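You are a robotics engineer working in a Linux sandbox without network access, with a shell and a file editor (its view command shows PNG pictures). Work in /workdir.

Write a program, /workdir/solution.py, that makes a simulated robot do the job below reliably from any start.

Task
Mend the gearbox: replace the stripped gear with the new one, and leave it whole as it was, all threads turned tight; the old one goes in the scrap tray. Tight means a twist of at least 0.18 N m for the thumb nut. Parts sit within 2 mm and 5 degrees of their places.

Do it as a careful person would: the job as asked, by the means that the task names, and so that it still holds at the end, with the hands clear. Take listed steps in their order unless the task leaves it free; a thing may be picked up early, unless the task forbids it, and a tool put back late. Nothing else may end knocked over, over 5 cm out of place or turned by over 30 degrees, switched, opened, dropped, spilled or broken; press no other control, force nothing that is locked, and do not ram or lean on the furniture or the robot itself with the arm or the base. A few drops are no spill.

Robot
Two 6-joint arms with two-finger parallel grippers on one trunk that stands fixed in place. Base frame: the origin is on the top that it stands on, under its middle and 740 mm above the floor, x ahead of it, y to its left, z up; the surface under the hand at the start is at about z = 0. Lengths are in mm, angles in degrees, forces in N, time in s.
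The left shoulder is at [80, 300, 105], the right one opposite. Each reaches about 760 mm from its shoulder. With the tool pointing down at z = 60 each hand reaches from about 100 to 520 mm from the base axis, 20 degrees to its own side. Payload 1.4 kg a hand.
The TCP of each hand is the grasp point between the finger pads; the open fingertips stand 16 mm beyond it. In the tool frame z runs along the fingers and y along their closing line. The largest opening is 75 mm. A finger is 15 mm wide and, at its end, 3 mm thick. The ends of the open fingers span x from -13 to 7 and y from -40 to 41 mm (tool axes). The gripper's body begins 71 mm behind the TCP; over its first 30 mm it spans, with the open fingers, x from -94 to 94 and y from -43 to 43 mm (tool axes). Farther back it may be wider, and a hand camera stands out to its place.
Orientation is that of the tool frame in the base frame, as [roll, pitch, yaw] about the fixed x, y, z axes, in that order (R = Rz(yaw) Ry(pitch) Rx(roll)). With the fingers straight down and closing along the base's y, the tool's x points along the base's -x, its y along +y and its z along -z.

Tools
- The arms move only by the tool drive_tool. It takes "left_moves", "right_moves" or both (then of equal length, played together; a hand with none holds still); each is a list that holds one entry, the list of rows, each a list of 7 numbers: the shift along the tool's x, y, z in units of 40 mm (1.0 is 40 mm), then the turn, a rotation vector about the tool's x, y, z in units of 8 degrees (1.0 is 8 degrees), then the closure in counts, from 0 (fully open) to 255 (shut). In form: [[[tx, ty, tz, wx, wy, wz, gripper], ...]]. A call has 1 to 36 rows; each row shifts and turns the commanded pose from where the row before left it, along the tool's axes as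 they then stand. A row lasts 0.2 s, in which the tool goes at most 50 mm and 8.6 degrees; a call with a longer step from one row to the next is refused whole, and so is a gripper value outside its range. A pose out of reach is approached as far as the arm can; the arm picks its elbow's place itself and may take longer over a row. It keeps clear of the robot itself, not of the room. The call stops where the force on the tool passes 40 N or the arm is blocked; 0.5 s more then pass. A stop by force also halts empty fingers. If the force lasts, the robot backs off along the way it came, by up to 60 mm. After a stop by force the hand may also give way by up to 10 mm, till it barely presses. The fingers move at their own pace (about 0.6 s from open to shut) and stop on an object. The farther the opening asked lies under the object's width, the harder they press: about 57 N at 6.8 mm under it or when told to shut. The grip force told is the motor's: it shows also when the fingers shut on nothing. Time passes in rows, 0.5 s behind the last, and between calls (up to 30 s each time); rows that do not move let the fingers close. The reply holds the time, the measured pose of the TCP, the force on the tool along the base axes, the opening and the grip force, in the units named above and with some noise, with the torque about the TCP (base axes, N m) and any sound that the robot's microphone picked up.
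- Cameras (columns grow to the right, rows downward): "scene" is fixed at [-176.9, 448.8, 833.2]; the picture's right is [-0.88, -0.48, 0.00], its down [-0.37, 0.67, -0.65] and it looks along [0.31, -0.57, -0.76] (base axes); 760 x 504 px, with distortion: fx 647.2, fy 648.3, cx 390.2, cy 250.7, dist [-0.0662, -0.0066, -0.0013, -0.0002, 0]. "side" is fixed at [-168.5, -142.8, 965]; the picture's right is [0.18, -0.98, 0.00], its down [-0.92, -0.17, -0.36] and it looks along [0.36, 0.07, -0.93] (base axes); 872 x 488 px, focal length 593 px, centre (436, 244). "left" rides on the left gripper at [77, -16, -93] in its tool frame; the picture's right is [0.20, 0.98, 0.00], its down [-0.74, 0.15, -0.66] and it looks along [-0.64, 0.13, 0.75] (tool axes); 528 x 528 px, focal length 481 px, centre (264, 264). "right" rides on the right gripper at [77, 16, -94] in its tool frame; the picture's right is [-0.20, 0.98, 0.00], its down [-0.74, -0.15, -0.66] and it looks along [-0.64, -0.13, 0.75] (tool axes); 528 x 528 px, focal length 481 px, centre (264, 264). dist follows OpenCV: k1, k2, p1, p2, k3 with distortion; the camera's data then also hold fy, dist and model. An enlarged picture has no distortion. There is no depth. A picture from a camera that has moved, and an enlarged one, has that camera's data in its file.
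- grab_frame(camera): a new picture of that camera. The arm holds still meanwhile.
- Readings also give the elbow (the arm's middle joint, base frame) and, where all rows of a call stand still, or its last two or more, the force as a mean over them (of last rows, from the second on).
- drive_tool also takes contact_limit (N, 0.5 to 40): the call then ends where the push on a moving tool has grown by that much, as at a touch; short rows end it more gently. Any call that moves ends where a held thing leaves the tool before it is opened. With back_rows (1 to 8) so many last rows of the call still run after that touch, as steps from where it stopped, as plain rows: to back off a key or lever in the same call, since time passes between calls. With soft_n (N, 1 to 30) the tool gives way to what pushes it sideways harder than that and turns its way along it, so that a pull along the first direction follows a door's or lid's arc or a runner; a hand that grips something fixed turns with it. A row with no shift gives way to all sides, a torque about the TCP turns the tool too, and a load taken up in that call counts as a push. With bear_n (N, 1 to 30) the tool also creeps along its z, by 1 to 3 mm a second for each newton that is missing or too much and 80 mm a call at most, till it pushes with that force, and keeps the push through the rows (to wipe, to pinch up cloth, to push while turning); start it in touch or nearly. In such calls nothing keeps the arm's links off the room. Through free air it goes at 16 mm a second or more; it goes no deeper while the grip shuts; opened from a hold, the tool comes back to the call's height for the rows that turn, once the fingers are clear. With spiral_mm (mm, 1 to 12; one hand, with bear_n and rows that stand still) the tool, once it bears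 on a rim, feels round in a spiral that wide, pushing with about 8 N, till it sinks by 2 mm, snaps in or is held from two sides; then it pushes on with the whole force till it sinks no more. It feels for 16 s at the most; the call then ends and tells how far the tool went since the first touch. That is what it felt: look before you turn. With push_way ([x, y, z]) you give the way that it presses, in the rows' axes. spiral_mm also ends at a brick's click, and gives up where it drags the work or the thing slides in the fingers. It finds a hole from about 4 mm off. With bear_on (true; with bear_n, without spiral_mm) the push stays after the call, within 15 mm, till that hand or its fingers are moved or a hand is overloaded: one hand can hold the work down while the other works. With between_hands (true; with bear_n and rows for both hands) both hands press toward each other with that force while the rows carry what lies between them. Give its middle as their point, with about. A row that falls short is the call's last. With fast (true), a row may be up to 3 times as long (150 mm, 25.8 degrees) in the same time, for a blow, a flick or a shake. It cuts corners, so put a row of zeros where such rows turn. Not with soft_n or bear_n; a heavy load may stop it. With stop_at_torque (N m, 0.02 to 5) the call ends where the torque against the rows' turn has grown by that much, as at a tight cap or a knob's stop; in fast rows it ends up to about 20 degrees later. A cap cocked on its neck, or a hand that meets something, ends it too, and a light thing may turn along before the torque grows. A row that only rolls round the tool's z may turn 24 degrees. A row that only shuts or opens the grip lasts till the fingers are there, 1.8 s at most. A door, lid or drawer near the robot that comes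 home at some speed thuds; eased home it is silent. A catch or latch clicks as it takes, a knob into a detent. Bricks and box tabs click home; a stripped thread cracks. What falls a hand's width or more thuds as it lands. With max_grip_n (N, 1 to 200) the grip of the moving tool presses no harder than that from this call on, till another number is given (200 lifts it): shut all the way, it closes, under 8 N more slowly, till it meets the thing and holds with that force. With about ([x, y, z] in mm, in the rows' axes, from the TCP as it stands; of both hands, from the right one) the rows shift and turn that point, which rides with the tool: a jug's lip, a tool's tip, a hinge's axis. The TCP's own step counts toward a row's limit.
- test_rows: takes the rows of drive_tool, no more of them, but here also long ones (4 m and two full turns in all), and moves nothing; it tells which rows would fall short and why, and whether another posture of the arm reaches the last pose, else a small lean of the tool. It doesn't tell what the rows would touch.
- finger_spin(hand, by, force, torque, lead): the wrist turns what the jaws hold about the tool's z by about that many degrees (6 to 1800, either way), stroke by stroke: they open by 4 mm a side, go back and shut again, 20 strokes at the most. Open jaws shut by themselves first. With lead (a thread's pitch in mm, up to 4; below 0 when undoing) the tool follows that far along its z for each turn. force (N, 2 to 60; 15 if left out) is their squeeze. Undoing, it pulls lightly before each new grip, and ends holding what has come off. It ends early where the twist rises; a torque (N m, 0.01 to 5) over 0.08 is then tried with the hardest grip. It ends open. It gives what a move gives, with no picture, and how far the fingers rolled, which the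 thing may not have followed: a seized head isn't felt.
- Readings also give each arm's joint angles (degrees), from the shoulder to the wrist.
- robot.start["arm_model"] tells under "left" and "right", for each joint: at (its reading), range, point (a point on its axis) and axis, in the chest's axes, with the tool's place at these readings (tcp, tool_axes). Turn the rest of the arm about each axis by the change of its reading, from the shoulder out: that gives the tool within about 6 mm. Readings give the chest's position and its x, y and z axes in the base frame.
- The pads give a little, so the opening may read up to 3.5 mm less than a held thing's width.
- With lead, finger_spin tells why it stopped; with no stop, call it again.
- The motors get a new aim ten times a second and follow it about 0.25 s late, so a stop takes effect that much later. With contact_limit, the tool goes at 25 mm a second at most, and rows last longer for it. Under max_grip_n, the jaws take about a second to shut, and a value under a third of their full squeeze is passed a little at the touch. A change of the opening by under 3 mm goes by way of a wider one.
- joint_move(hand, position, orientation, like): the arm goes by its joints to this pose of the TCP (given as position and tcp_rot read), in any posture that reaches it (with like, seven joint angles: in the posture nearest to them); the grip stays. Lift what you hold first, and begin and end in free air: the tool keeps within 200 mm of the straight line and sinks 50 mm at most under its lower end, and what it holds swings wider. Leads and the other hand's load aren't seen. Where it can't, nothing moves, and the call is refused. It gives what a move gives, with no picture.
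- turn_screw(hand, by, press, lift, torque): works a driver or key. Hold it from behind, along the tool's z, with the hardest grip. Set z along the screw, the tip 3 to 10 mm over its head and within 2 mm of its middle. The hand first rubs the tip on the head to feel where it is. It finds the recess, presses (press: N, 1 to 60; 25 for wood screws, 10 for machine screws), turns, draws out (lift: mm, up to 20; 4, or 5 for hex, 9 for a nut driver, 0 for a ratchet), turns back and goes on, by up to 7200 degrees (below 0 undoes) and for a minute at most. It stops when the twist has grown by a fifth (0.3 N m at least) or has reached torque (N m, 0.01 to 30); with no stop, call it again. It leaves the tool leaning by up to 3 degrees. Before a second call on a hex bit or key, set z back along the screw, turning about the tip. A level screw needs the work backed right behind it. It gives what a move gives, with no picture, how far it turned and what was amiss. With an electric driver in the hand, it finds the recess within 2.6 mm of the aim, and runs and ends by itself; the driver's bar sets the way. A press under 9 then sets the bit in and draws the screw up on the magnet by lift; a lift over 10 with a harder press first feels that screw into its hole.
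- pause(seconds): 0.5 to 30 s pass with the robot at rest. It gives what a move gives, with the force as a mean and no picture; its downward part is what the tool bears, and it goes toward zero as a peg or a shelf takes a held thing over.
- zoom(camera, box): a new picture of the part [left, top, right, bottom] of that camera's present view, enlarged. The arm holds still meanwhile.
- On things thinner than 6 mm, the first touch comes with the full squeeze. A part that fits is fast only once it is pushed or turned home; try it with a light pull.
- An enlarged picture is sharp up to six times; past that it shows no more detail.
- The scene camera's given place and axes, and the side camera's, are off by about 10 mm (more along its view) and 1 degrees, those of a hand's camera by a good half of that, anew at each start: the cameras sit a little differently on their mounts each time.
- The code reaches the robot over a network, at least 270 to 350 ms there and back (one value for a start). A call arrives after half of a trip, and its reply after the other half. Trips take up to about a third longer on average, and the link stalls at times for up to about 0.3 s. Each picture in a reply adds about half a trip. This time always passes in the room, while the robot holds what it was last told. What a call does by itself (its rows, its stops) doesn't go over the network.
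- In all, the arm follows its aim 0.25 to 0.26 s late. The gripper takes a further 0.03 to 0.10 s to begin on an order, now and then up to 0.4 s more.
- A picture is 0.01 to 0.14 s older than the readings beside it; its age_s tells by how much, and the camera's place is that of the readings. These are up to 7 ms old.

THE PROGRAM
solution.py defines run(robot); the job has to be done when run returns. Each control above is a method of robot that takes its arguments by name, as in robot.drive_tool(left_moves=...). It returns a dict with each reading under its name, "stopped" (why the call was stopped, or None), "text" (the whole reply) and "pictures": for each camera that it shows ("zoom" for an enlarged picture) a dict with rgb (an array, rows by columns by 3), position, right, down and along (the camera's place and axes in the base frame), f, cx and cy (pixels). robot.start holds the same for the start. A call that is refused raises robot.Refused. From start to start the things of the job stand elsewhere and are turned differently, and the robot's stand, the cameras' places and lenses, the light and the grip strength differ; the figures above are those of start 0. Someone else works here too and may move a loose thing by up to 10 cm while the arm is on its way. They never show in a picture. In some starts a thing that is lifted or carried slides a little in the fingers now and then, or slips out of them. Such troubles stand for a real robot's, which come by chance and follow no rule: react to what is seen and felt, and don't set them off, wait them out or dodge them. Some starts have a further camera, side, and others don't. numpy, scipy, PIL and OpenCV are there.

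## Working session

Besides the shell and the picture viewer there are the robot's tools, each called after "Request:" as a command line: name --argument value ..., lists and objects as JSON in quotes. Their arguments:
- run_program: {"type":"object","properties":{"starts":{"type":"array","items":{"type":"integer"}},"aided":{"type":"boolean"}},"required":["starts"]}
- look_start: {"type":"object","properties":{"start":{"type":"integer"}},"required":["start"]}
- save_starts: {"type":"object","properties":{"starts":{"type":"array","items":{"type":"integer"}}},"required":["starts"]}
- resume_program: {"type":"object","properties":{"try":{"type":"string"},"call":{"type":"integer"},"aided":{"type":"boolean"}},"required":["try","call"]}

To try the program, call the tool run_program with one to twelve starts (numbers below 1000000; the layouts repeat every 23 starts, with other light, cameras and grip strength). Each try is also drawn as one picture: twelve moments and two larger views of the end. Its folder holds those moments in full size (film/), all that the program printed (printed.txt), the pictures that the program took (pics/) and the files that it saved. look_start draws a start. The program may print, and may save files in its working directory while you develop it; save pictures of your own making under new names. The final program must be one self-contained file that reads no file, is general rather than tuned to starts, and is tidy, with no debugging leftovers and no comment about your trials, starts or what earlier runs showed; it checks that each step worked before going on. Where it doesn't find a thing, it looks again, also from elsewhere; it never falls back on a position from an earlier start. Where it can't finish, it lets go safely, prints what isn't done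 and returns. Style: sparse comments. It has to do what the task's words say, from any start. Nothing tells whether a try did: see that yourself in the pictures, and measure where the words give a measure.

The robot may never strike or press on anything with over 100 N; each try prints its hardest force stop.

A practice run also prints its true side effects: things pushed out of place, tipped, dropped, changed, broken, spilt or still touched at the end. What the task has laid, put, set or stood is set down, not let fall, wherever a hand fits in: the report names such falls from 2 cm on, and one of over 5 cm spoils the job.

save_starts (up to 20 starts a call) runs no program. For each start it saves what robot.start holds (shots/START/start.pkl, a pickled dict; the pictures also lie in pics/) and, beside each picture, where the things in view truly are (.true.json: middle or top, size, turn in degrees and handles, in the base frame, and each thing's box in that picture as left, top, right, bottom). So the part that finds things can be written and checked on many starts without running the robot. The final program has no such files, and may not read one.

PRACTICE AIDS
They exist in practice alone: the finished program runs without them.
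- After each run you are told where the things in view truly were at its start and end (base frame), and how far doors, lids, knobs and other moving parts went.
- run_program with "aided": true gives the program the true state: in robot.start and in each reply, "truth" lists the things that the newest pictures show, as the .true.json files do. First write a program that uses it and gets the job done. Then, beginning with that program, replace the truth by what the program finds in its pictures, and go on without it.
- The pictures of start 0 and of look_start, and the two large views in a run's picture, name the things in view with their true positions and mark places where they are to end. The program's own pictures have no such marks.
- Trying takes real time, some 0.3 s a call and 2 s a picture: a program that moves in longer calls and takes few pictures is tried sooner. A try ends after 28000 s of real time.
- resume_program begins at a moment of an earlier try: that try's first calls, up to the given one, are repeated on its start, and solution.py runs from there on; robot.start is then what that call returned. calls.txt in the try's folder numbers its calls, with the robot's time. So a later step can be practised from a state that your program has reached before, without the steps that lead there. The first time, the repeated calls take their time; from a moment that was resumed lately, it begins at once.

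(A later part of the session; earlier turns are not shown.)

```bash
cd /workdir && cat src/c_vision.py src/d_chain.py
```

```text
# ---------------------------------------------------------------- pictures

MAT = (-0.225, -0.125, 0.0)
LOOSE, FREE = (9, 9, 9, 3, 3, 9), (12,) * 6


class View:
    """A picture, its camera's pose, and the known things that may block the sight."""

    def __init__(self, picture, pose=None, blockers=()):
        self.rgb = np.ascontiguousarray(picture["rgb"], np.uint8)
        self.f = float(picture["f"])
        self.centre = np.array([picture["cx"], picture["cy"]]) - 0.5
        self.size = np.array(self.rgb.shape[1::-1])
        if picture.get("dist") is not None:
            lens = np.array([[self.f, 0, self.centre[0]], [0, self.f, self.centre[1]], [0, 0, 1]])
            real = lens.copy()
            real[1, 1] = picture.get("fy", self.f)
            self.rgb = cv2.undistort(self.rgb, real, np.array(picture["dist"], float), None, lens)
        self.pose = camera_pose(picture) if pose is None else pose
        self.blockers = list(blockers)

    def project(self, points):
        local = put(inv(self.pose), points)
        return self.centre + self.f * local[..., :2] / np.maximum(local[..., 2:], 1.0)

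    def scale(self, point):
        """Pixels per mm at a point."""
        return self.f / max(put(inv(self.pose), point)[2], 1.0)

    def on_plane(self, pixels, height):
        rays = np.insert((pixels - self.centre) / self.f, 2, 1, axis=-1) @ self.pose[:3, :3].T
        return self.pose[:3, 3] + rays * (height - self.pose[2, 3]) / np.minimum(rays[..., 2:], -1e-3)

    def frames(self, pixels, border=0):
        return ((pixels >= border) & (pixels <= self.size - 1 - border)).all(-1)

    def sees(self, points, blockers=()):
        seen = self.frames(self.project(points), 2)
        rays = self.pose[:3, 3] - points
        rays /= norm(rays, axis=1, keepdims=True)
        steps = np.r_[0.4, 1:30:1.2, 30:130:2.5]
        marched = points[:, None] + rays[:, None] * steps[:, None]
        for shape, pose in [*self.blockers, *blockers]:
            seen &= ~shape.inside(put(inv(pose), marched)).any(1)
        return seen

    def sample(self, image, pixels, how=cv2.INTER_LINEAR):
        grid = np.asarray(pixels, np.float32)
        if grid.ndim == 2:
            return self.sample(image, grid[:, None], how)[:, 0]
        return cv2.remap(image, grid, None, how)

    @cached_property
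    def tones(self):
        """Redness, blueness and lightness, as logarithms, with the green mat as the yardstick."""
        r, g, b = np.log(cv2.GaussianBlur(self.rgb.astype(np.float32), (0, 0), 1.0) + 4).transpose(2, 0, 1)
        tones = np.dstack([r - g, b - g, g])
        few = tones[::4, ::4].reshape(-1, 3)
        mat = few[(few[:, 0] < -0.08) & (few[:, 1] < -0.02) & (norm(few[:, :2] - MAT[:2], axis=1) < 0.17)]
        if len(mat) < 0.03 * len(few):
            return (tones - (0, 0, np.median(few[:, 2]))).transpose(2, 0, 1)
        return (tones - np.median(mat, axis=0) + MAT).transpose(2, 0, 1)

    @cached_property
    def colours(self):
        red, blue, light = self.tones
        mat = np.hypot(red - MAT[0], 1.3 * (blue - MAT[1])) < 0.085
        grey = (abs(red) < 0.13) & (abs(blue) < 0.17)
        return {"mat": mat & (light > -1.1),
                "amber": (red > 0.18) & (blue < -0.42 * red) & (blue > -3 * red) & (red - blue > 0.5),
                "red": (red > 0.45) & (blue > -0.35 * red),
                "blue": (blue > 0.2) & (blue - red > 0.42),
                "grey": grey,
                "white": grey & (light > 0.05),
                "black": (red > -0.15) & (red < 0.3) & (blue > -0.1) & (light < -0.25)}

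    def patches(self, colour, area, height, finest=0.0):
        """Where patches of a colour and of about that area lie, if at that height, and their share of it."""
        mask = cv2.morphologyEx(self.colours[colour].astype(np.uint8), cv2.MORPH_OPEN, np.ones((3, 3), np.uint8))
        _, _, stats, middles = cv2.connectedComponentsWithStats(mask)
        found = []
        for size, pixel in zip(stats[1:, cv2.CC_STAT_AREA], middles[1:]):
            point = self.on_plane(pixel, height)
            share = size / self.scale(point) ** 2 / area
            if 0.15 < share < 2.2 and self.scale(point) > finest:
                found.append((point, share))
        return sorted(found, key=lambda patch: abs(np.log(patch[1])))

    def share_around(self, colour, point, radii):
        pixels = self.project(np.vstack([circle(r, point[2], 36, *point[:2])[:, :3] for r in radii]))
        return self.sample(self.colours[colour].astype(np.float32), pixels).mean()

    @cached_property
    def slopes(self):
        smooth = cv2.GaussianBlur(self.rgb.astype(np.float32), (0, 0), 0.7)
        return [cv2.Scharr(smooth, cv2.CV_32F, *way, scale=1 / 32) for way in ((1, 0), (0, 1))]

    @cached_property
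    def grain(self):
        return float(np.percentile(norm(self.slopes[0][::3, ::3], axis=2), 45))

    def strength(self, across, along, faint):
        """0 to 1: how surely there is an edge, from the squared slopes across and along it."""
        floor = faint ** 2 + (2.5 * self.grain) ** 2
        return across / (across + floor) * (across / (across + along + 1e-6)) ** 4

    def edge_maps(self, step, faint):
        """Coarse, widened maps of the edges that run in each of eight directions."""
        gx, gy = self.slopes
        xx, xy, yy = (gx * gx).sum(2), (gx * gy).sum(2), (gy * gy).sum(2)
        maps = []
        for angle in np.arange(8) * np.pi / 8:
            c, s = float(np.cos(angle)), float(np.sin(angle))
            across = c * c * xx + 2 * c * s * xy + s * s * yy
            edge = cv2.blur(self.strength(across, xx + yy - across, faint), (3, 3))
            edge = cv2.dilate(edge, np.ones((step | 1,) * 2, np.uint8))[::step, ::step]
            maps.append(cv2.GaussianBlur(edge, (0, 0), 0.7) - 0.6 * cv2.blur(edge, (11, 11)))
        return np.array(maps)


def camera_pose(picture):
    u, _, v = np.linalg.svd(np.array([picture[k] for k in ("right", "down", "along")], float).T)
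    return frame(u @ v, picture["position"])


def visible_edges(view, shape, pose):
    edges = shape.edges(put(inv(pose), view.pose[:3, 3]))
    return edges[view.sees(put(pose, edges[:, :3]), [(shape, pose)])]


def drawn(view, edges, pose):
    """Where edge samples fall in the picture, and their normals there."""
    pixels = view.project(put(pose, edges[:, :3]))
    along = view.project(put(pose, edges[:, :3] + 0.1 * edges[:, 3:])) - pixels
    along /= norm(along, axis=1, keepdims=True) + 1e-9
    return pixels, along[:, ::-1] * (-1, 1)


def edge_peaks(view, pixels, normals, reach, faint):
    """Offsets along the normals, and how surely an edge lies at each."""
    offsets = np.arange(-reach - 0.5, reach + 0.6, 0.25 if reach < 6 else 0.5)
    grid = pixels[:, None] + normals[:, None] * offsets[:, None]
    gx, gy = (view.sample(g, grid, cv2.INTER_CUBIC) for g in view.slopes)
    nx, ny = normals[:, None, :1], normals[:, None, 1:]
    across, along = ((gx * nx + gy * ny) ** 2).sum(2), ((gx * ny - gy * nx) ** 2).sum(2)
    peak = (across[:, 1:-1] > across[:, 2:]) & (across[:, 1:-1] >= across[:, :-2])
    nearby = cv2.dilate(across.astype(np.float32), np.ones((1, 25 if reach < 6 else 13), np.uint8))
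    sure = view.strength(across, along, faint) * np.minimum(1, 6 * across / (nearby + 1e-6))
    return offsets[1:-1], peak * sure[:, 1:-1]


def snap(view, shape, pose, prior, slack, reaches=(6, 4, 3, 3)):
    """Pull a shape's outline onto the picture's edges.

    Slack is how far the pose may stray from the prior, along and about its own axes.
    Gives the pose and the share of the outline that lies on edges.
    """
    pivot = shift(z=shape.middle)
    pose, prior = pose @ pivot, prior @ pivot
    stiff = np.diag(1 / np.square(slack, dtype=float))
    for reach in reaches:
        edges = visible_edges(view, shape, pose @ inv(pivot)) - [0, 0, shape.middle, 0, 0, 0]
        if len(edges) < 25:
            return pose @ inv(pivot), 0.0
        pixels, normals = drawn(view, edges, pose)
        offsets, sure = edge_peaks(view, pixels, normals, reach, shape.faint)
        nudged = [view.project(put(pose @ untwist(e), edges[:, :3])) for e in 0.01 * np.eye(6)]
        jacobian = ((np.array(nudged) - pixels) * normals).sum(2).T / 0.01
        strayed, move = twist(inv(prior) @ pose), np.zeros(6)
        for blur in np.geomspace(0.4 * reach, max(0.7, 0.18 * reach), 6):
            weight = sure * np.exp(-0.5 * ((offsets - (jacobian @ move)[:, None]) / blur) ** 2)
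            weight /= weight.sum(1, keepdims=True) + 0.15
            trust = 0.5 / blur ** 2
            move = np.linalg.solve(trust * (jacobian.T * weight.sum(1)) @ jacobian + stiff,
                                   trust * jacobian.T @ (weight @ offsets) - stiff @ strayed)
        pose = pose @ untwist(move)
    return pose @ inv(pivot), 1.15 * weight.sum() / (len(edges) + 10)


def slides(view, shape, guesses, span, mask=None):
    """Slide each guessed pose across the picture by up to span mm. Gives votes, guess and the middle's pixel."""
    scale = view.scale(put(guesses[0], (0, 0, shape.middle)))
    step = int(np.clip(round(shape.detail * scale), 1, 6))
    reach = int(min(span * scale, 320) / step) + 1
    maps = np.pad(view.edge_maps(step, shape.faint), ((0, 0), (reach, reach + 1), (reach, reach + 1)))
    offsets = (np.indices((2 * reach + 1,) * 2).T - reach) * step
    for guess in guesses:
        edges = visible_edges(view, shape, guess)
        pixels, normals = drawn(view, edges, guess)
        ways = np.round(bearing(normals.T) / 22.5).astype(int) % 8
        votes = np.zeros(offsets.shape[:2], np.float32)
        for way, (u, v) in zip(ways, np.round(pixels / step).astype(int)):
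            votes += maps[way, v:v + 2 * reach + 1, u:u + 2 * reach + 1]
        middles = view.project(put(guess, (0, 0, shape.middle))) + offsets
        if mask is not None:
            votes *= view.sample(mask, middles, cv2.INTER_NEAREST)
        yield votes.max() / (len(edges) + 40), guess, middles.reshape(-1, 2)[votes.argmax()].copy()


def search(view, shape, guesses, span, keep=3):
    """The best few of the guessed poses, slid at their own height."""
    for _, guess, pixel in sorted(slides(view, shape, guesses, span), key=lambda slid: -slid[0])[:keep]:
        middle = put(guess, (0, 0, shape.middle))
        yield shift(*view.on_plane(pixel, middle[2]) - middle) @ guess


def locate(view, shape, guesses, span, slack, keep=3):
    fits = [snap(view, shape, pose, pose, slack, (12, 8, 5, 3, 3))
            for pose in search(view, shape, guesses, span, keep)]
    return max(fits, key=lambda fit: fit[1])


def refit(view, shape, pose, span=12.0, slack=LOOSE):
    """The best fit near a pose, which keeps its yaw as far as the shape's symmetry allows."""
    yaws = np.arange(-3, 3) * shape.period / 6 if 0 < shape.period < 90 else (-3, 0, 3) if shape.period else (0,)
    fit = snap(view, shape, pose, pose, slack, (8, 5, 3, 3))
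    if fit[1] < 0.85:
        guesses = [pose @ flat(0, 0, yaw, z) for yaw in yaws for z in (-10, -5, 0, 5, 10)]
        fit = max(fit, locate(view, shape, guesses, span, slack), key=lambda f: f[1])
    if 0.3 < fit[1] < 0.7:
        middle = shift(z=shape.middle)
        guesses = [fit[0] @ middle @ untwist((0, 0, z, x, y, 0)) @ inv(middle)
                   for x, y, z in product((-4, 0, 4), (-4, 0, 4), (-6, 0, 6))]
        fit = max(fit, locate(view, shape, guesses, span, slack), key=lambda f: f[1])
    return unturned(shape, fit[0], pose), fit[1]


def spun(shape, pose):
    """A pose at all the yaws that a search needs."""
    return [pose @ turn(z=yaw) for yaw in np.arange(0, shape.period or 1, 3.75 if shape.period < 90 else 6)]


def tumbled(view, shape, mask):
    """Fits of a shape in any attitude, anywhere within a mask: first its hub, then its yaw."""
    hub, bare, found, tried = shape.hub or shape, copy(view), [], []
    bare.pose, bare.blockers = np.eye(4), []
    attitudes = [turn(z=137.5 * k) @ turn(y=180 - 9.5 * k ** 0.5) @ shift(z=-hub.middle) for k in range(100)]
    for depth in np.geomspace(130, 330, 12):
        found += slides(bare, hub, [shift(z=depth) @ attitude for attitude in attitudes], depth / 2, mask)
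    for _, guess, pixel in sorted(found, key=lambda slid: -slid[0]):
        if len(tried) < 12 and sum(norm(pixel - other) < 25 for other in tried) < 3:
            tried.append(pixel)
            x, y = (pixel - view.centre) / view.f
            pose = view.pose @ turn(*np.degrees(np.arctan([-y, x]))) @ shift(z=guess[2, 3] * (x * x + y * y)) @ guess
            pose, score = snap(view, hub, pose, pose, FREE, (8, 5, 3, 3))
            if score > 0.5:
                yield refit(view, shape, locate(view, shape, spun(shape, pose), 4, FREE)[0])


def silhouette(view, shape, colour, guess):
    """Fit a block that stands on the mat to the pixels of its colour. Gives the pose and how well they agree."""
    a, b, top = shape.blocks[0]
    start, pixels = np.r_[guess[:2, 3], yaw_of(guess)], np.indices(view.size // 8).reshape(2, -1).T * 8
    rays = np.array([view.on_plane(pixels, z) * (1, 1, 0) for z in (0, top / 2, top)])
    near = norm(rays[1, :, :2] - start[:2], axis=1) < 2.5 * a
    own, mat = (view.colours[name][pixels[near, 1], pixels[near, 0]] for name in (colour, "mat"))

    def outside(place):
        return to_block(rays[:, near], flat(*place), a - 10, b - 10, 999).min(0) - 10

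    def misfit(place):
        return np.r_[np.maximum(outside(place) * (1.0 * own - mat), 0), 0.03 * (place - start)]

    place = least_squares(misfit, start, loss="cauchy", f_scale=6.0, max_nfev=25).x
    inside = outside(place) < 0
    agreed = (own & inside).sum()
    enough = min(1.0, agreed * (8 / view.scale(np.r_[place[:2], top])) ** 2 / (a * b))
    return flat(*place), enough * (agreed / (own.sum() + (mat & inside).sum() + 1)) ** 3


def unturned(shape, pose, like):
    turned = yaw_of(inv(like) @ pose)
    return pose @ turn(z=(wrap(turned, shape.period) if shape.period else 0) - turned)


# ---------------------------------------------------------------- the arm's geometry

class Chain:
    """Kinematics of one arm, with its six moving joints."""

    UPPER, FORE, CRANK, WRIST = 264.0, np.hypot(60, 245), np.degrees(np.arctan2(60, 245)), 74.0
    SHOULDER, TOOL = shift(20, 0, 105), shift(44, 0, 166.2)

    def __init__(self, model, side):
        self.side = side
        self.foot = np.array(model["point"][0][:2], float)
        self.limits = np.delete(np.array(model["range"], float), 2, axis=0)

    def frames(self, q):
        """Elbow, wrist and tool."""
        shoulder = flat(*self.foot, self.side * q[0]) @ self.SHOULDER
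        elbow = shoulder @ turn(y=q[1]) @ shift(z=self.UPPER)
        wrist = elbow @ turn(y=q[2] - self.CRANK) @ shift(z=self.FORE)
        hand = wrist @ turn(y=q[3] + self.CRANK) @ shift(z=self.WRIST) @ turn(x=self.side * (q[4] - 90))
        return elbow, wrist, hand @ turn(z=self.side * q[5]) @ self.TOOL

    def pose(self, q):
        return self.frames(q)[2]

    def joints(self, pose):
        """The joint angles for a pose, whatever their limits; beyond reach, the stretched arm."""
        hand = (pose @ inv(self.TOOL))[:3, 3]
        swing = bearing(hand[:2] - self.foot)
        axes = turn(z=-swing) @ pose
        pitch = np.arctan2(axes[0, 2], axes[2, 2]) % (2 * np.pi)
        out = norm(hand[:2] - self.foot) - self.SHOULDER[0, 3] - self.WRIST * np.sin(pitch)
        up = hand[2] - self.SHOULDER[2, 3] - self.WRIST * np.cos(pitch)
        cosine = (out ** 2 + up ** 2 - self.UPPER ** 2 - self.FORE ** 2) / (2 * self.UPPER * self.FORE)
        bend = np.arccos(np.clip(cosine, -1, 1))
        lean = np.arctan2(out, up) - np.arctan2(self.FORE * np.sin(bend), self.UPPER + self.FORE * np.cos(bend))
        angles = np.degrees([lean, bend, pitch - lean - bend]) + (0, self.CRANK, -self.CRANK)
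        sideways = -np.degrees(np.arcsin(np.clip(axes[1, 2], -1, 1)))
        return np.r_[self.side * swing, angles, 90 + self.side * sideways, self.side * bearing(axes[1, 1::-1])]

    def room(self, q):
        """How far the joint nearest to its limit is from it."""
        return min((q - self.limits[:, 0]).min(), (self.limits[:, 1] - q).min(), q[2] - 2 * self.CRANK)
```

```bash
cd /workdir && cat src/e_arm.py src/f_room.py
```

```text
# ---------------------------------------------------------------- one arm

WIDEST = 75.0


class Arm:
    """An arm's readings, what it has learnt about their errors, and its plain moves."""

    def __init__(self, robot, hand):
        self.robot, self.hand = robot, hand
        self.chain = Chain(robot.start["arm_model"][hand], 1 if hand == "right" else -1)
        self.read(robot.start)
        self.opening = WIDEST
        self.given_mount = inv(self.chain.pose(self.q)) @ camera_pose(robot.start["pictures"][hand])
        self.mount, self.mount_score = self.given_mount, 0.0
        # Offsets of the joints and of the tool, then x, y and yaw of the thing being watched.
        self.errors = np.zeros(12)
        self.doubt = np.diag(np.square([1.2, 1, 1, 3, 3, 3, 1, 1, 3, 0, 0, 0]))
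        self.watched = self.held = self.grip = None
        usual = self.chain.joints(shift(*self.chain.foot + (300, 0), 80) @ DOWN)
        self.correct(lambda errors: (self.pose_at(usual, errors) - self.chain.pose(usual))[:3, 3], [2.5] * 3)

    def read(self, reply):
        def value(name):
            return np.array(reply[f"{self.hand}_{name}"], float)
        axes = Rotation.from_euler("xyz", value("tcp_rot"), degrees=True).as_matrix()
        self.q = self.chain.joints(frame(axes, value("position")))
        self.force, self.torque = value("force"), value("torque")
        self.width, self.squeeze = float(value("gripper_width")), float(value("finger_force"))

    def pose_at(self, q, errors=None):
        errors = self.errors if errors is None else errors
        return self.chain.pose(q + errors[:6]) @ shift(*errors[6:9])

    @property
    def pose(self):
        return self.pose_at(self.q)

    def joints(self, pose):
        return self.chain.joints(pose @ shift(*-self.errors[6:9])) - self.errors[:6]

    def eased(self, pose):
        """The pose, leant outward as far as the wrist needs."""
        out = turn(z=bearing(pose[:2, 3] - self.chain.foot))
        for lean in range(0, 45, 3):
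            leant = frame((out @ turn(y=-lean) @ out.T @ pose)[:3, :3], pose[:3, 3])
            if self.joints(leant)[3] < self.chain.limits[3, 1] - 6:
                break
        return leant

    # ---- seeing

    def view(self):
        picture = self.robot.grab_frame(camera=self.hand)["pictures"][self.hand]
        self.q = self.chain.joints(camera_pose(picture) @ inv(self.given_mount))
        if self.mount_score < 0.8 and self.width > WIDEST - 0.5:
            self.find_mount(picture)
        return View(picture, self.pose @ self.mount, [(Fingers(self.width), self.pose)])

    def find_mount(self, picture):
        """The open fingers in the picture tell how the camera truly sits."""
        view = View(picture, DOWN @ self.given_mount)
        guesses = [DOWN @ shift(x, 0, z) for x in (0, -7, 7, -14, 14) for z in range(-18, 19, 3)]
        pose, score = locate(view, FingerOutline(WIDEST), guesses, 22, (5, 5, 5, 0.6, 0.6, 0.6), 6)
        if score > max(self.mount_score, 0.6):
            self.mount, self.mount_score = inv(pose) @ view.pose, score

    def correct(self, misfit, spread):
        """Kalman step toward errors that make the misfit vanish."""
        miss = misfit(self.errors)
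        slope = np.array([misfit(self.errors + e) - miss for e in 0.01 * np.eye(12)]).T / 0.01
        gain = self.doubt @ slope.T @ inv(slope @ self.doubt @ slope.T + np.diag(np.square(spread)))
        self.errors -= gain @ miss
        self.doubt -= gain @ slope @ self.doubt

    def learn(self, thing, pose):
        """A thing that stands level on the mat shows how far the readings are off."""
        in_tool, middle = inv(self.pose) @ pose, shift(z=thing.shape.middle)

        def misfit(errors):
            seen = self.pose_at(self.q, errors) @ in_tool @ middle
            return np.r_[seen[:2, 3] - errors[9:11], wrap(yaw_of(seen) - errors[11]),
                         seen[2, 3] - middle[2, 3], np.degrees(seen[:2, 2])]

        if self.watched is not thing or abs(misfit(self.errors)[:3] / (12, 12, 4)).max() > 1:
            self.errors[9:] += misfit(self.errors)[:3]
            self.doubt[9:], self.doubt[:, 9:], self.doubt[9:, 9:] = 0, 0, 1e4 * np.eye(3)
        self.doubt[:6, :6] += 0.06 ** 2 * np.eye(6)
        self.correct(misfit, thing.shape.rough * np.array([0.5, 0.5, 0.2, 0.7, 0.2, 0.2]))
        self.watched = thing
        return self.pose @ in_tool

    # ---- moving

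    def spaced(self, path, pace=40.0, spin=8.0, most=None):
        """Joint angles for rows of even length along a path in joint space."""
        fine = [path[0]]
        for a, b in zip(path, path[1:]):
            fine += list(np.linspace(a, b, int(abs(b - a).max() / 6) + 2)[1:])
        poses = [self.chain.pose(q) for q in fine]
        steps = np.array([twist(inv(a) @ b) for a, b in zip(poses, poses[1:])])
        clock = np.r_[0, np.cumsum(np.maximum(norm(steps[:, :3], axis=1) / pace, norm(steps[:, 3:], axis=1) / spin))]
        ticks = np.linspace(0, clock[-1], min(int(clock[-1]) + 1, most or 1000) + 1)[1:]
        return list(np.array([np.interp(ticks, clock, joint) for joint in np.transpose(fine)]).T)

    def moves(self, aims):
        """Rows count from the measured pose, which makes up for what the joints trail."""
        poses, closure = [self.chain.pose(q) for q in (self.q, *aims)], round(255 * max(1 - self.opening / WIDEST, 0))
        rows = [[*(twist(inv(a) @ b) / (40, 40, 40, 8, 8, 8)).round(5).tolist(), closure] for a, b in zip(poses, poses[1:])]
        return {f"{self.hand}_moves": [rows]}

    def drive(self, aims, **options):
        """One call. Tells whether it ran to its end."""
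        reply = self.robot.drive_tool(**self.moves(aims), **options)
        self.read(reply)
        if self.held and not self.holds(self.held):
            part, self.held = self.held, None
            part.pose = self.pose @ self.grip
            raise Slipped(part, f"the {part.name} slipped out of the fingers")
        if reply["stopped"] and not self.held:
            self.opening = self.width
        short = abs(twist(inv(self.pose) @ self.pose_at(aims[-1]))).max() if "out of reach" in reply["text"] else 0
        whole = not reply["stopped"] and short < 10
        if not whole and not options.keys() & {"contact_limit", "stop_at_torque"}:
            raise Bumped(f"the {self.hand} arm was stopped: {reply['stopped'] or 'out of reach'}")
        return whole

    def follow(self, path, pace=40.0, spin=8.0, **options):
        while path:
            path = self.spaced([self.q, *path], pace, spin)
            if not self.drive(path[:36], **options):
                return False
            del path[:36]
        return True

    def objection(self, way, onward=()):
        """What the robot has against a path, apart from its very beginning."""
        aims = [*self.spaced([self.q, *way], 20.0, most=36 - len(onward)), *onward]
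        text = self.robot.test_rows(**self.moves(aims))["text"]
        rows = re.search(r"fall short: row ([\d, ]+)", text)
        return text if rows and int(rows[1].split(",")[-1]) > min(2, len(aims) - 1) else ""

    def line(self, goal, start=None):
        start = self.pose if start is None else start
        count = int(abs(twist(inv(start) @ goal)).max() / 15) + 1
        return [self.joints(blend(start, goal, k / count)) for k in range(1, count + 1)]

    def settle(self, goal, within=0.6, tries=4):
        """Go straight to a pose in free air, and again till the hand is there."""
        for attempt in range(tries):
            off = twist(inv(goal) @ self.pose)
            if max(norm(off[:2]), abs(off[2]) / 1.5, norm(off[3:])) < within:
                return
            self.follow(self.line(goal), pace=15.0, spin=6.0)
            if norm((goal - self.pose)[:3, 3]) > (9 if attempt else 16):
                raise Trouble(f"the {self.hand} hand does not get to its place")

    def feel(self, goal, limit=4.0, pace=3.0):
        """Go straight toward a pose till something is touched. Tells whether the way was free."""
        return self.follow(self.line(goal), pace=pace, spin=2.0, contact_limit=limit)

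    def rise(self, height):
        self.follow(self.line(self.eased(shift(z=height) @ self.pose)), pace=12.0)

    def open(self, opening):
        self.held = None
        if abs(opening - self.opening) > 1:
            self.opening = opening
            self.drive([self.q])

    def holds(self, part):
        if self.squeeze <= 6:
            self.read(self.robot.pause(seconds=0.7))
        return self.squeeze > 6 and -5 < self.width - part.shape.grip_width < 4

    def shut(self, part):
        """Close only a little under the part's width, so that nothing thinner can be caught."""
        self.watched, self.opening = None, part.shape.grip_width - 8.5
        self.drive([self.q] * 2)
        if not self.holds(part):
            raise Trouble(f"the fingers did not get hold of the {part.name}")
        self.held, self.grip = part, inv(self.pose) @ part.pose


# ---------------------------------------------------------------- the room, and ways through it

PARKED = np.array([-40.0, -15, 105, 78, 90, 0])


class Room:
    """What may be in the way: the robot, the things of the job, and whatever hides the mat."""

    CELL, CORNER, CELLS = 10.0, np.array([-300.0, -800.0]), (100, 160)

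    def __init__(self, arms, things):
        self.arms, self.things = arms, things
        self.grid = np.indices(self.CELLS).transpose(1, 2, 0) * self.CELL + self.CORNER
        self.carved, self.misplaced, self.shunned, self.barred = {}, {}, [], []
        self.feet = [(np.eye(4), (35, 35, 1)),
                     *((shift(*arm.chain.foot), block) for arm in arms for block in ((37, 102, 1), (50, 40, 1)))]
        self.heights, self.field, self.berth = np.full(self.CELLS, 400, np.float32), None, 25.0

    def carve(self, view, camera="hands"):
        """Nothing stands higher than a ray that reaches the mat."""
        doubt = cv2.getStructuringElement(cv2.MORPH_ELLIPSE, (17, 17))
        mat = cv2.erode(cv2.medianBlur(view.colours["mat"].astype(np.uint8), 5), doubt)
        heights = self.carved.setdefault(camera, np.full(self.CELLS, 400, np.float32))
        for z in (*range(0, 100, 15), *range(100, int(min(300, view.pose[2, 3] - 20)), 20)):
            free = view.sample(mat, view.project(np.insert(self.grid, 2, z, axis=2)), cv2.INTER_NEAREST)
            heights[(free > 0) & (heights > z)] = z
        maps = [np.roll(h, np.round(self.misplaced.get(name, np.zeros(2)) / -self.CELL).astype(int), (0, 1))
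                for name, h in self.carved.items()]
        self.heights = np.min(maps, axis=0)
        # The cameras disagree by more than a small thing's size, so one camera's word counts for it.
        for one in maps:
            _, labels, stats, _ = cv2.connectedComponentsWithStats((one > 0).astype(np.uint8))
            self.heights[(stats[:, cv2.CC_STAT_AREA] < 40)[labels] & (self.heights < 30)] = 30
        self.field = None

    def to_clutter(self, points):
        """Signed distances from all that hides the mat and is neither the robot nor a thing of the job."""
        if self.field is None:
            tops = np.where(self.covered(self.footprints(), 35), 0, self.heights)
            tops[self.grid[..., 0] < 30] = np.minimum(tops[self.grid[..., 0] < 30], 30)
            tops = np.maximum(grey_opening(tops, 3), np.minimum(tops, 30))
            tops = np.minimum(tops, 145 + 1.1 * distance_transform_edt(tops > 145, (self.CELL, 4 * self.CELL)))
            solid = tops[..., None] > np.arange(0, 450, self.CELL)
            self.field = distance_transform_edt(~solid, self.CELL) - distance_transform_edt(solid, self.CELL)
        index = (points - (*self.CORNER, self.CELL / 2)) / self.CELL
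        return map_coordinates(self.field, np.moveaxis(index, -1, 0), order=1, mode="nearest")

    def footprints(self, but=()):
        return self.feet + [(flat(*t.pose[:2, 3], yaw_of(t.pose)), t.shape.blocks[0]) for t in self.lying(but)]

    def covered(self, footprints, margin):
        points = np.insert(self.grid, 2, 0, axis=2)
        return np.any([to_block(points, pose, *block) < margin for pose, block in footprints], axis=0)

    def cells(self, points):
        index = np.round((np.asarray(points)[..., :2] - self.CORNER) / self.CELL).astype(int)
        return tuple(np.moveaxis(np.clip(index, 0, np.subtract(self.CELLS, 1)), -1, 0))

    def lying(self, but=()):
        return [t for t in self.things if t.pose is not None and t not in (*but, *(a.held for a in self.arms))]

    def to_robot(self, points):
        """Distances from the trunk, the mast and the arms' feet, less what the robot keeps clear."""
        gaps = [to_segment(points, (0, 0, 0), (0, 0, 45)) - 49, to_segment(points, (0, 0, 59), (-174, 0, 537)) - 28]
        for foot in (arm.chain.foot for arm in self.arms):
            gaps += [to_segment(points, (*foot, 0), (*foot, top)) - radius for top, radius in ((103, 63), (48, 73))]
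            gaps += [to_block(points, shift(*foot), 23, 95, 59) - 10]
        return gaps

    def crowding(self, arm, q, but=()):
        """A cost for how near the hand, its load and the forearm come to things."""
        half, pose = max(arm.opening, 15) / 2, arm.pose_at(q)
        balls = [(-65, 0, -63, 30), (-44, 0, -164, 81), (88, 20 * arm.chain.side, -86, 9)]
        for s in (1, -1):
            balls += [(1, s * half, 9, 7), (-12, s * half, -29, 20), (-82, s * 37, -53, 13), (-8, s * 31, -62, 18)]
        if arm.held:
            a, b, _ = arm.held.shape.blocks[0]
            corners = put(arm.grip, list(product(np.linspace(6 - a, a - 6, int(a // 25) + 2), (6 - b, b - 6), [5])))
            balls += [(*corner, 6) for corner in corners]
        elbow, wrist, _ = (f[:3, 3] for f in arm.chain.frames(q))
        points = np.vstack([put(pose, np.array(balls)[:, :3]), np.linspace(wrist, elbow, 5)])
        radii = np.r_[np.array(balls)[:, 3], [40] * 5]
        upper_arm = np.r_[to_segment(points[:-5], (*arm.chain.foot, 105), elbow) - 40, [99] * 5]
        things = [to_block(points, t.pose, *block) for t in self.lying(but) for block in t.shape.blocks]
        gaps = np.min([*self.to_robot(points), upper_arm, *things], axis=0) - radii
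        lack = self.berth + radii - self.to_clutter(points)
        return (1.5 * np.square(np.maximum(1 - gaps / 22, 0)).sum() + max(6 - gaps.min(), 0) / 2
                + (np.maximum(lack, 0) + np.clip(lack + 30, 0, 30) / 7) @ (radii + 12) / 750)

    def route(self, arm, goal, floor):
        """The straight way in joint space, lifted, lowered or drawn in where that is clearer. Loads travel low."""
        line = [arm.pose_at(q) for q in (arm.q, *arm.spaced([arm.q, arm.joints(goal)], 30.0, 15.0))]

        @cache
        def visit(step, lift, pull):
            inward = arm.chain.foot - line[step][:2, 3]
            pose = arm.eased(shift(*30 * pull * inward / norm(inward), 25 * lift) @ line[step])
            q, over = arm.joints(pose), pose[2, 3] - floor
            if arm.chain.room(q) < 1 or abs(pull) > 6 or not 0 < pose[2, 3] < 280:
                return q, None
            return q, 0.3 + max(-over / 20, over / 130 if arm.held else 0) + self.crowding(arm, q)

        end, queue, done = (len(line) - 1, 0, 0), [(0.0, 0.0, [(0, 0, 0)])], set()
        while queue:
            _, spent, way = heappop(queue)
            if way[-1] == end:
                return [*(visit(*node)[0] for node in way[1:-1]), arm.joints(goal)]
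            if way[-1] in done:
                continue
            done.add(way[-1])
            for move in product((0, 1), (-1, 0, 1), (-1, 0, 1)):
                node = tuple(a + b for a, b in zip(way[-1], move))
                if node not in done and node[0] <= end[0] and visit(*node)[1]:
                    cost = spent + visit(*node)[1] * norm(move)
                    heappush(queue, (cost + 0.35 * norm(np.subtract(end, node)), cost, [*way, node]))
        return []

    def ranked(self, arm, plans, but=()):
        """Plans (cost, poses, label) that lie within the joints' limits, the best first."""
        found = []
        for cost, poses, label in plans:
            path = [arm.joints(pose) for pose in poses]
            room = min(arm.chain.room(q) for q in path)
            if room > 3:
                cost += max(self.crowding(arm, q, but) for q in path) + 2 / room + (path[0][5] / 250) ** 2
                cost += sum(abs(path - q).max(1).min() < 12 for q in self.shunned)
                found.append((cost, poses, label))
        return sorted(found, key=lambda plan: plan[0])

    def approach(self, arm, plans, but=(), dearest=30.0):
        """Go to the first pose of the best plan that the robot can follow to its end. Gives its label."""
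        for cost, poses, label in self.ranked(arm, plans, but)[:150]:
            onward = [q for a, b in zip(poses, poses[1:]) for q in arm.line(b, a)]
            if cost > dearest or "no clear posture" in arm.objection([arm.joints(poses[0])], onward):
                continue
            for floor in (68, 130, 190):
                way = self.route(arm, poses[0], floor)
                if way and not arm.objection(way, onward):
                    self.travel(arm, way)
                    return label
        raise OutOfReach(f"the {arm.hand} hand finds no way there")

    def travel(self, arm, way):
        """Go briskly where there is room, and by feel where there is little."""
        for narrow, leg in groupby(way, lambda q: self.crowding(arm, q) > 3.0):
            if not narrow:
                arm.follow(list(leg), pace=28.0 if arm.held else 38.0)
            elif not arm.follow(list(leg), pace=8.0, contact_limit=12):
                raise Bumped(f"the {arm.hand} arm met something on its way")

    def park(self, arm):
        if abs(arm.q - PARKED).max() > 5:
            self.approach(arm, [(0, [arm.pose_at(PARKED)], None)])

    def free_spots(self, part, arms, near, booked=()):
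        """Poses on bare mat in easy reach of these arms, the best first, with their costs."""
        free = (self.heights == 0) & ~self.covered([*self.footprints([part]), *self.barred, *booked], 15)
        clear = distance_transform_edt(free, self.CELL)
        a, b, _ = part.shape.blocks[0]
        cost = norm(self.grid - near[:2], axis=2) / 400
        for arm in arms:
            offset = self.grid - arm.chain.foot
            cost += np.interp(norm(offset, axis=2), (0, 140, 210, 330, 380, 800), (10, 1.2, 0, 0, 0.8, 30))
            wrist = np.insert(self.grid + 44 * offset / (norm(offset, axis=2, keepdims=True) + 1), 2, 170, axis=2)
            cost += np.maximum(20 - offset[..., 0], 0) / 60 + np.maximum(125 - self.to_clutter(wrist), 0) / 25
        spots = []
        for yaw in range(0, 180, 30) if a > b else (0,):
            ends = [self.grid + s * (a - b) * turn(z=yaw)[:2, 0] for s in (-1, 0, 1)]
            margin = np.min([clear[self.cells(end)] for end in ends], axis=0) - 1.25 * b
            total = np.where(margin > 0, cost + np.maximum(1 - margin / 40, 0) ** 2 * 2.5, np.inf)
            for _ in range(3):
                best = np.unravel_index(total.argmin(), self.CELLS)
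                if np.isfinite(total[best]):
                    spots.append((total[best], flat(*self.grid[best], yaw)))
                    total[norm(self.grid - self.grid[best], axis=2) < 60] = np.inf
        return sorted(spots, key=lambda spot: spot[0])
```

```bash
cd /workdir && cat src/g_sight.py
```

```text
# ---------------------------------------------------------------- finding things

class Thing:
    """A thing of the job. Its patch is a colour, an area, a height and the radius of a ring within it."""

    def __init__(self, name, shape, patch, seat=None):
        self.name, self.shape, self.patch, self.seat = name, shape, patch, seat
        self.pose = self.home = self.taken_at = None
        self.fallen = False

    def stance(self):
        """Its pose without the yaw, and level unless it clearly leans."""
        middle = put(self.pose, (0, 0, self.shape.middle))
        return upright(self.pose) if tilt_of(self.pose) > 5 else shift(*middle) @ shift(z=-self.shape.middle)

    def mask(self, view):
        """Where a picture has the thing's colour, be it in the hand's shadow."""
        mask = view.colours["grey" if self.patch[0] == "white" else self.patch[0]].astype(np.float32)
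        return cv2.morphologyEx(mask, cv2.MORPH_CLOSE, np.ones((9, 9), np.uint8))


class Bench:
    """The things of the job, and where the cameras last saw them."""

    def __init__(self, robot):
        self.robot = robot
        self.arms = [Arm(robot, hand) for hand in ("left", "right")]
        self.box = Thing("gearbox", Box(), ("amber", 950, 98, 6))
        self.nut = Thing("thumb nut", Nut(), ("amber", 950, 14, 6), 84.0)
        self.cover = Thing("cover", Cover(), ("black", 650, 12, 7), 68.0)
        self.old = Thing("stripped gear", Gear(16), ("amber", 1300, 9, 13), 46.0)
        self.new = Thing("new gear", Gear(16), ("white", 1350, 9, 13), 46.0)
        self.tray = Thing("scrap tray", Tray(), ("red", 12500, 18, 35))
        self.mounted = {part: shift(z=part.seat) for part in (self.old, self.cover, self.nut)}
        self.room = Room(self.arms, [self.box, self.nut, self.cover, self.old, self.new, self.tray])
        self.cameras = [name for name in ("scene", "side") if name in robot.start["pictures"]]
        self.overviews, self.lost = [], None

    def overview(self, pictures=None):
        for name in self.cameras:
            view = View((pictures or self.robot.grab_frame(camera=name)["pictures"])[name])
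            self.room.carve(view, name)
            self.overviews.append((name, view))

    def survey(self):
        self.overview(self.robot.start["pictures"])
        for arm in self.arms:
            arm.follow([np.r_[arm.q[0], PARKED[1:]], PARKED], pace=30.0)
            self.view(arm)
        self.find(self.box)
        self.box.home = self.box.pose
        on_top = put(self.box.pose, (0, 0, self.box.patch[2]))
        for name, view in self.overviews:
            for point, _ in view.patches(*self.box.patch[:3]):
                if norm(point - on_top) < 70:
                    self.room.misplaced[name] = (point - on_top)[:2]
        for swing in (25, -20, -65):
            with suppress(OutOfReach):
                self.go(self.fitter, [(0, [self.fitter.pose_at(np.r_[swing, PARKED[1:]])], None)])
                self.room.carve(self.view(self.fitter))

    def hints(self, thing):
        """Where the fixed cameras suggest a thing to be, the likeliest first."""
        self.overview()
        ring = 1.2 * thing.shape.blocks[0][0] + np.array([10, 18])
        found = []
        for age, (name, view) in enumerate(self.overviews[:-7:-1]):
            for point, share in view.patches(*thing.patch[:3]):
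                likely = view.share_around("mat", point * (1, 1, 0.4), ring) - 0.3 * abs(np.log(share))
                if likely > 0.1 and min(norm(point[:2] - arm.chain.foot) for arm in self.arms) < 480:
                    point[:2] -= self.room.misplaced.get(name, 0)
                    strayed = 0 if thing.pose is None else norm(point[:2] - thing.pose[:2, 3])
                    found.append((likely - 0.4 * (age >= len(self.cameras)) - strayed / 400, point))
        return [point for _, point in sorted(found, key=lambda f: -f[0])]

    def lies_still(self, thing):
        """Whether a fixed camera shows a thing where it was left."""
        self.overview()
        return any(norm(point[:2] - self.room.misplaced.get(name, 0) - thing.pose[:2, 3]) < 35
                   for name, view in self.overviews[-len(self.cameras):] for point, _ in view.patches(*thing.patch[:3]))

    def places_to_look(self, thing):
        """Where the thing was, round the box if it fell near it, the hints, and then the whole bench."""
        known = thing if thing.pose is not None else self.box
        last = np.array([200.0, 0.0]) if known.pose is None else known.pose[:2, 3]
        bench = sorted(product(range(-10, 400, 110), range(-550, 551, 110)), key=lambda p: norm(p - last))
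        if thing.pose is not None:
            yield np.r_[last, thing.patch[2]]
        if thing.fallen and self.by_box(thing.pose[:3, 3], 200):
            yield from put(self.box.pose, [(0, 0, 70), (0, 75, 25), (0, -75, 25), (115, 0, 25), (-115, 0, 25)])
        for k, point in enumerate([last, *bench]):
            if k % 5 == 0:
                yield from self.hints(thing)[:4]
            yield np.r_[point, thing.patch[2]]

    def find(self, thing):
        tried = []
        for point in self.places_to_look(thing):
            if all(norm(point - other) > 35 for other in tried):
                tried.append(point)
                arm = self.nearest_arm(point)
                if self.gaze(arm, point) and self.look(arm, thing):
                    return
        raise Trouble(f"the {thing.name} is nowhere to be seen")

    def nearest_arm(self, point):
        return min(self.arms, key=lambda arm: norm(point[:2] - arm.chain.foot))

    @property
    def fitter(self):
        """The arm that works on the box."""
        return self.nearest_arm(self.box.home[:3, 3])

    def go(self, arm, plans, but=(), dearest=30.0):
        for other in self.arms:
            if other is not arm:
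                self.room.park(other)
        return self.room.approach(arm, plans, but, dearest)

    def gaze(self, arm, point):
        """Bring a point into the clear upper part of the hand's picture."""
        if not arm.held:
            arm.open(WIDEST)
        if self.by_box(point, 0):
            point = np.r_[point[:2], Box.middle]
        plans = []
        rays = np.array([(0, -0.22, 0.98), (0, -0.36, 0.93), (-0.28, -0.3, 0.91), (0.28, -0.3, 0.91)])
        for yaw, lean, distance, ray in product(range(0, 360, 20), (-25, -10, 5, 20), (170, 215, 260), rays):
            pose = shift(*point) @ turn(z=yaw) @ turn(y=lean) @ DOWN @ shift(*-put(arm.mount, distance * ray))
            cost = abs(lean) / 60 + abs(pose[2, 3] - 160) / 80 + 3 * norm(ray - rays[0])
            sight = put(pose, arm.mount[:3, 3]) - point
            if point[2] < 40 and self.by_box(point + sight * (70 - point[2]) / sight[2], 40):
                cost += 1.5
            plans.append((cost, [pose], None))
        try:
            self.go(arm, plans, dearest=7.0)
        except OutOfReach:
            return False
        return True

    def view(self, arm):
        """A picture from the hand; it also shows how a held part sits in the fingers."""
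        view = arm.view()
        if arm.held:
            pose, score = refit(view, arm.held.shape, arm.pose @ arm.grip, 8.0, (3, 3, 3, 3, 3, 6))
            if score > 0.5:
                arm.grip = inv(arm.pose) @ pose
            view.blockers.append((arm.held.shape, arm.pose @ arm.grip))
        return view

    def outline(self, thing):
        if thing is not self.box:
            return thing.shape
        return Group(thing.shape, *((part.shape, seat) for part, seat in self.mounted.items()))

    def is_there(self, view, thing, pose, score):
        """A fit counts if it is good, near enough, and has the thing's colour where it should."""
        if score < (0.5 if tilt_of(pose) < 11 else 0.65) or view.scale(pose[:3, 3]) < 1.15:
            return False
        if thing in (self.box, self.tray) or (thing is self.cover and self.nut in self.mounted):
            return True
        ring = put(pose, circle(thing.patch[3], thing.patch[2], 24)[:, :3])
        pixels = view.project(ring)[view.sees(ring)]
        return len(pixels) > 4 and view.sample(thing.mask(view), pixels).mean() > 0.3

    def is_real(self, view, thing, pose, score):
        """A loose part shows its hub, and lies on the mat, or on or against the box, unlike a printed one."""
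        if thing.seat is None:
            return True
        top = 100 if self.by_box(pose[:3, 3]) else 25
        _, hub = snap(view, thing.shape.hub or thing.shape, pose, pose, (0.3,) * 6, (3,))
        return score > 0.6 and hub > 0.5 and view.scale(pose[:3, 3]) > 1.4 and -25 < pose[2, 3] < top

    def by_box(self, point, distance=70):
        return self.box.pose is not None and to_block(point, self.box.pose, *Box.blocks[0]) < distance

    def sightings(self, view, thing):
        """Fits near where the thing was, then at the patches of its colour."""
        shape, (colour, area, height, _), span = self.outline(thing), thing.patch, 14.0
        if thing.pose is not None:
            yield refit(view, shape, thing.pose, 16.0)
        if thing is self.box and self.nut not in self.mounted:
            colour, area, height, span = ("black", 650, 80, 14) if self.cover in self.mounted else ("blue", 1900, 56, 60)
        for point, _ in view.patches(colour, area, height, 1.1)[:3]:
            pose, score = locate(view, shape, spun(shape, shift(*point[:2])), span, LOOSE)
            if score > 0.2:
                yield refit(view, shape, pose)
        if thing.fallen:
            yield from tumbled(view, shape, thing.mask(view))

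    def tray_sightings(self, view):
        shape, (colour, area, height, _) = self.tray.shape, self.tray.patch
        if self.tray.pose is not None:
            yield silhouette(view, shape, colour, self.tray.pose)
        for (x, y, _), _ in view.patches(colour, area, height, 1.1)[:3]:
            yield max((silhouette(view, shape, colour, flat(x, y, yaw)) for yaw in (0, 60, 120)), key=lambda f: f[1])

    def right_way_round(self, view, pose):
        """The box's x points to its blue gear. Once a part has been taken off, that is settled."""
        def merit(fit):
            ring = put(fit[0], circle(16, 54.5, 36, Box.neighbours[1][1])[:, :3])
            pixels = view.project(ring[view.sees(ring, [(shape, fit[0])])])
            blueness = np.median(view.sample(view.tones[1] - view.tones[0], pixels)) if len(pixels) > 5 else 0.2
            return fit[1] + 0.3 * np.clip(blueness, 0.1, 0.4)

        shape, ways = self.outline(self.box), [pose, pose @ turn(z=180)]
        if self.cover.taken_at is not None:
            return max(ways, key=lambda way: way[:3, 0] @ self.box.pose[:3, 0])
        return max((snap(view, shape, way, way, LOOSE) for way in ways), key=merit)[0]

    def best_sighting(self, view, thing):
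        best, top = None, 0.0
        for pose, score in self.tray_sightings(view) if thing is self.tray else self.sightings(view, thing):
            if score > top and self.is_there(view, thing, pose, score) and self.is_real(view, thing, pose, score):
                best, top = pose, score
            if top > 0.68:
                break
        return best

    def look(self, arm, thing):
        """Take a picture and renew the thing's pose. Gives the view, or None if the thing is not in it."""
        view = self.view(arm)
        if thing is not self.box:
            view.blockers.append((self.box.shape, self.box.pose))
        pose = self.best_sighting(view, thing)
        if pose is None:
            return None
        if thing is self.box:
            pose = self.right_way_round(view, pose)
        elif thing.pose is not None:
            pose = unturned(thing.shape, pose, thing.pose)
        on_mat = thing is not self.tray and not self.in_tray(pose) and tilt_of(pose) < 10 and abs(pose[2, 3]) < 25
        thing.pose = arm.learn(thing, pose) if on_mat else pose
        for part, seat in self.mounted.items():
            self.mount(part, seat)
        relearnt = thing.pose @ inv(pose)
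        view.pose, view.blockers = relearnt @ view.pose, [(s, relearnt @ p) for s, p in view.blockers]
        if arm.held is not self.cover:
            self.room.carve(view)
        return view

    def in_tray(self, pose):
        return self.tray.pose is not None and in_block(put(inv(self.tray.pose) @ pose, (0, 0, 10)), 55, 40, -5, 28)

    def mount(self, part, seat):
        self.mounted[part] = seat
        part.pose = self.box.pose @ seat

    def look_at_box(self, arm):
        view = self.look(arm, self.box) or self.look(arm, self.box)
        if not view:
            raise Slipped(self.box, "the gearbox is not where it was")
        return view

    def seat_of(self, view, part):
        """How a part sits on the shaft, in the box's frame, or None if it is not there."""
        slack = (0.15, 0.15, 4, 0.5, 0.5, 1) if part is self.nut else (0.5, 0.5, 4, 2, 2, 6)
        view.blockers += [(thing.shape, thing.pose) for thing in (self.box, *self.mounted)]
        view.blockers = [(shape, pose) for shape, pose in view.blockers if shape is not part.shape]
        yaws = (0,) if part is self.nut else (-3, 0, 3) if part is self.cover else (-7.5, 0, 7.5)
        guesses = [self.box.pose @ flat(0, 0, yaw, part.seat + z) for yaw in yaws for z in (0, 2, 4, 6, 8)]
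        pose, score = max((snap(view, part.shape, g, g, slack, (5, 3, 3)) for g in guesses), key=lambda f: f[1])
        return inv(self.box.pose) @ pose if score > 0.7 or self.is_there(view, part, pose, score) else None

    def meshing_yaw(self, view):
        """The yaw that the blue gear's teeth ask of the middle gear."""
        teeth, x = Box.neighbours[1]
        gear = Gear(teeth)
        guesses = [self.box.pose @ flat(x, 0, k * gear.period / 6, self.new.seat) for k in range(6)]
        fits = [snap(view, gear, g, g, (0.4, 0.4, 0.3, 0.2, 0.2, 6), (5, 3, 3)) for g in guesses]
        phase = yaw_of(inv(self.box.pose) @ max(fits, key=lambda f: f[1])[0])
        return -wrap(phase - gear.period / 2, gear.period) * self.new.shape.period / gear.period

    def trace(self, thing, arm):
        """Find a thing that has gone astray; a part may have dropped onto the shaft."""
        self.mounted.pop(thing, None)
        thing.fallen = thing is not self.box
        if thing is not self.box and norm((thing.pose - self.box.pose)[:2, 3]) < 40:
            self.gaze(arm, put(self.box.pose, (0, 0, 70)))
            seat = self.seat_of(self.look_at_box(arm), thing)
            if seat is not None:
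                self.mount(thing, seat)
                return
        thing.pose = flat(*thing.pose[:2, 3], yaw_of(thing.pose))
        self.find(thing)
        if thing is not self.box and norm((thing.pose - self.box.pose)[:2, 3]) < 6 and tilt_of(thing.pose) < 8:
            self.mount(thing, flat(0, 0, yaw_of(inv(self.box.pose) @ thing.pose), thing.pose[2, 3]))
```

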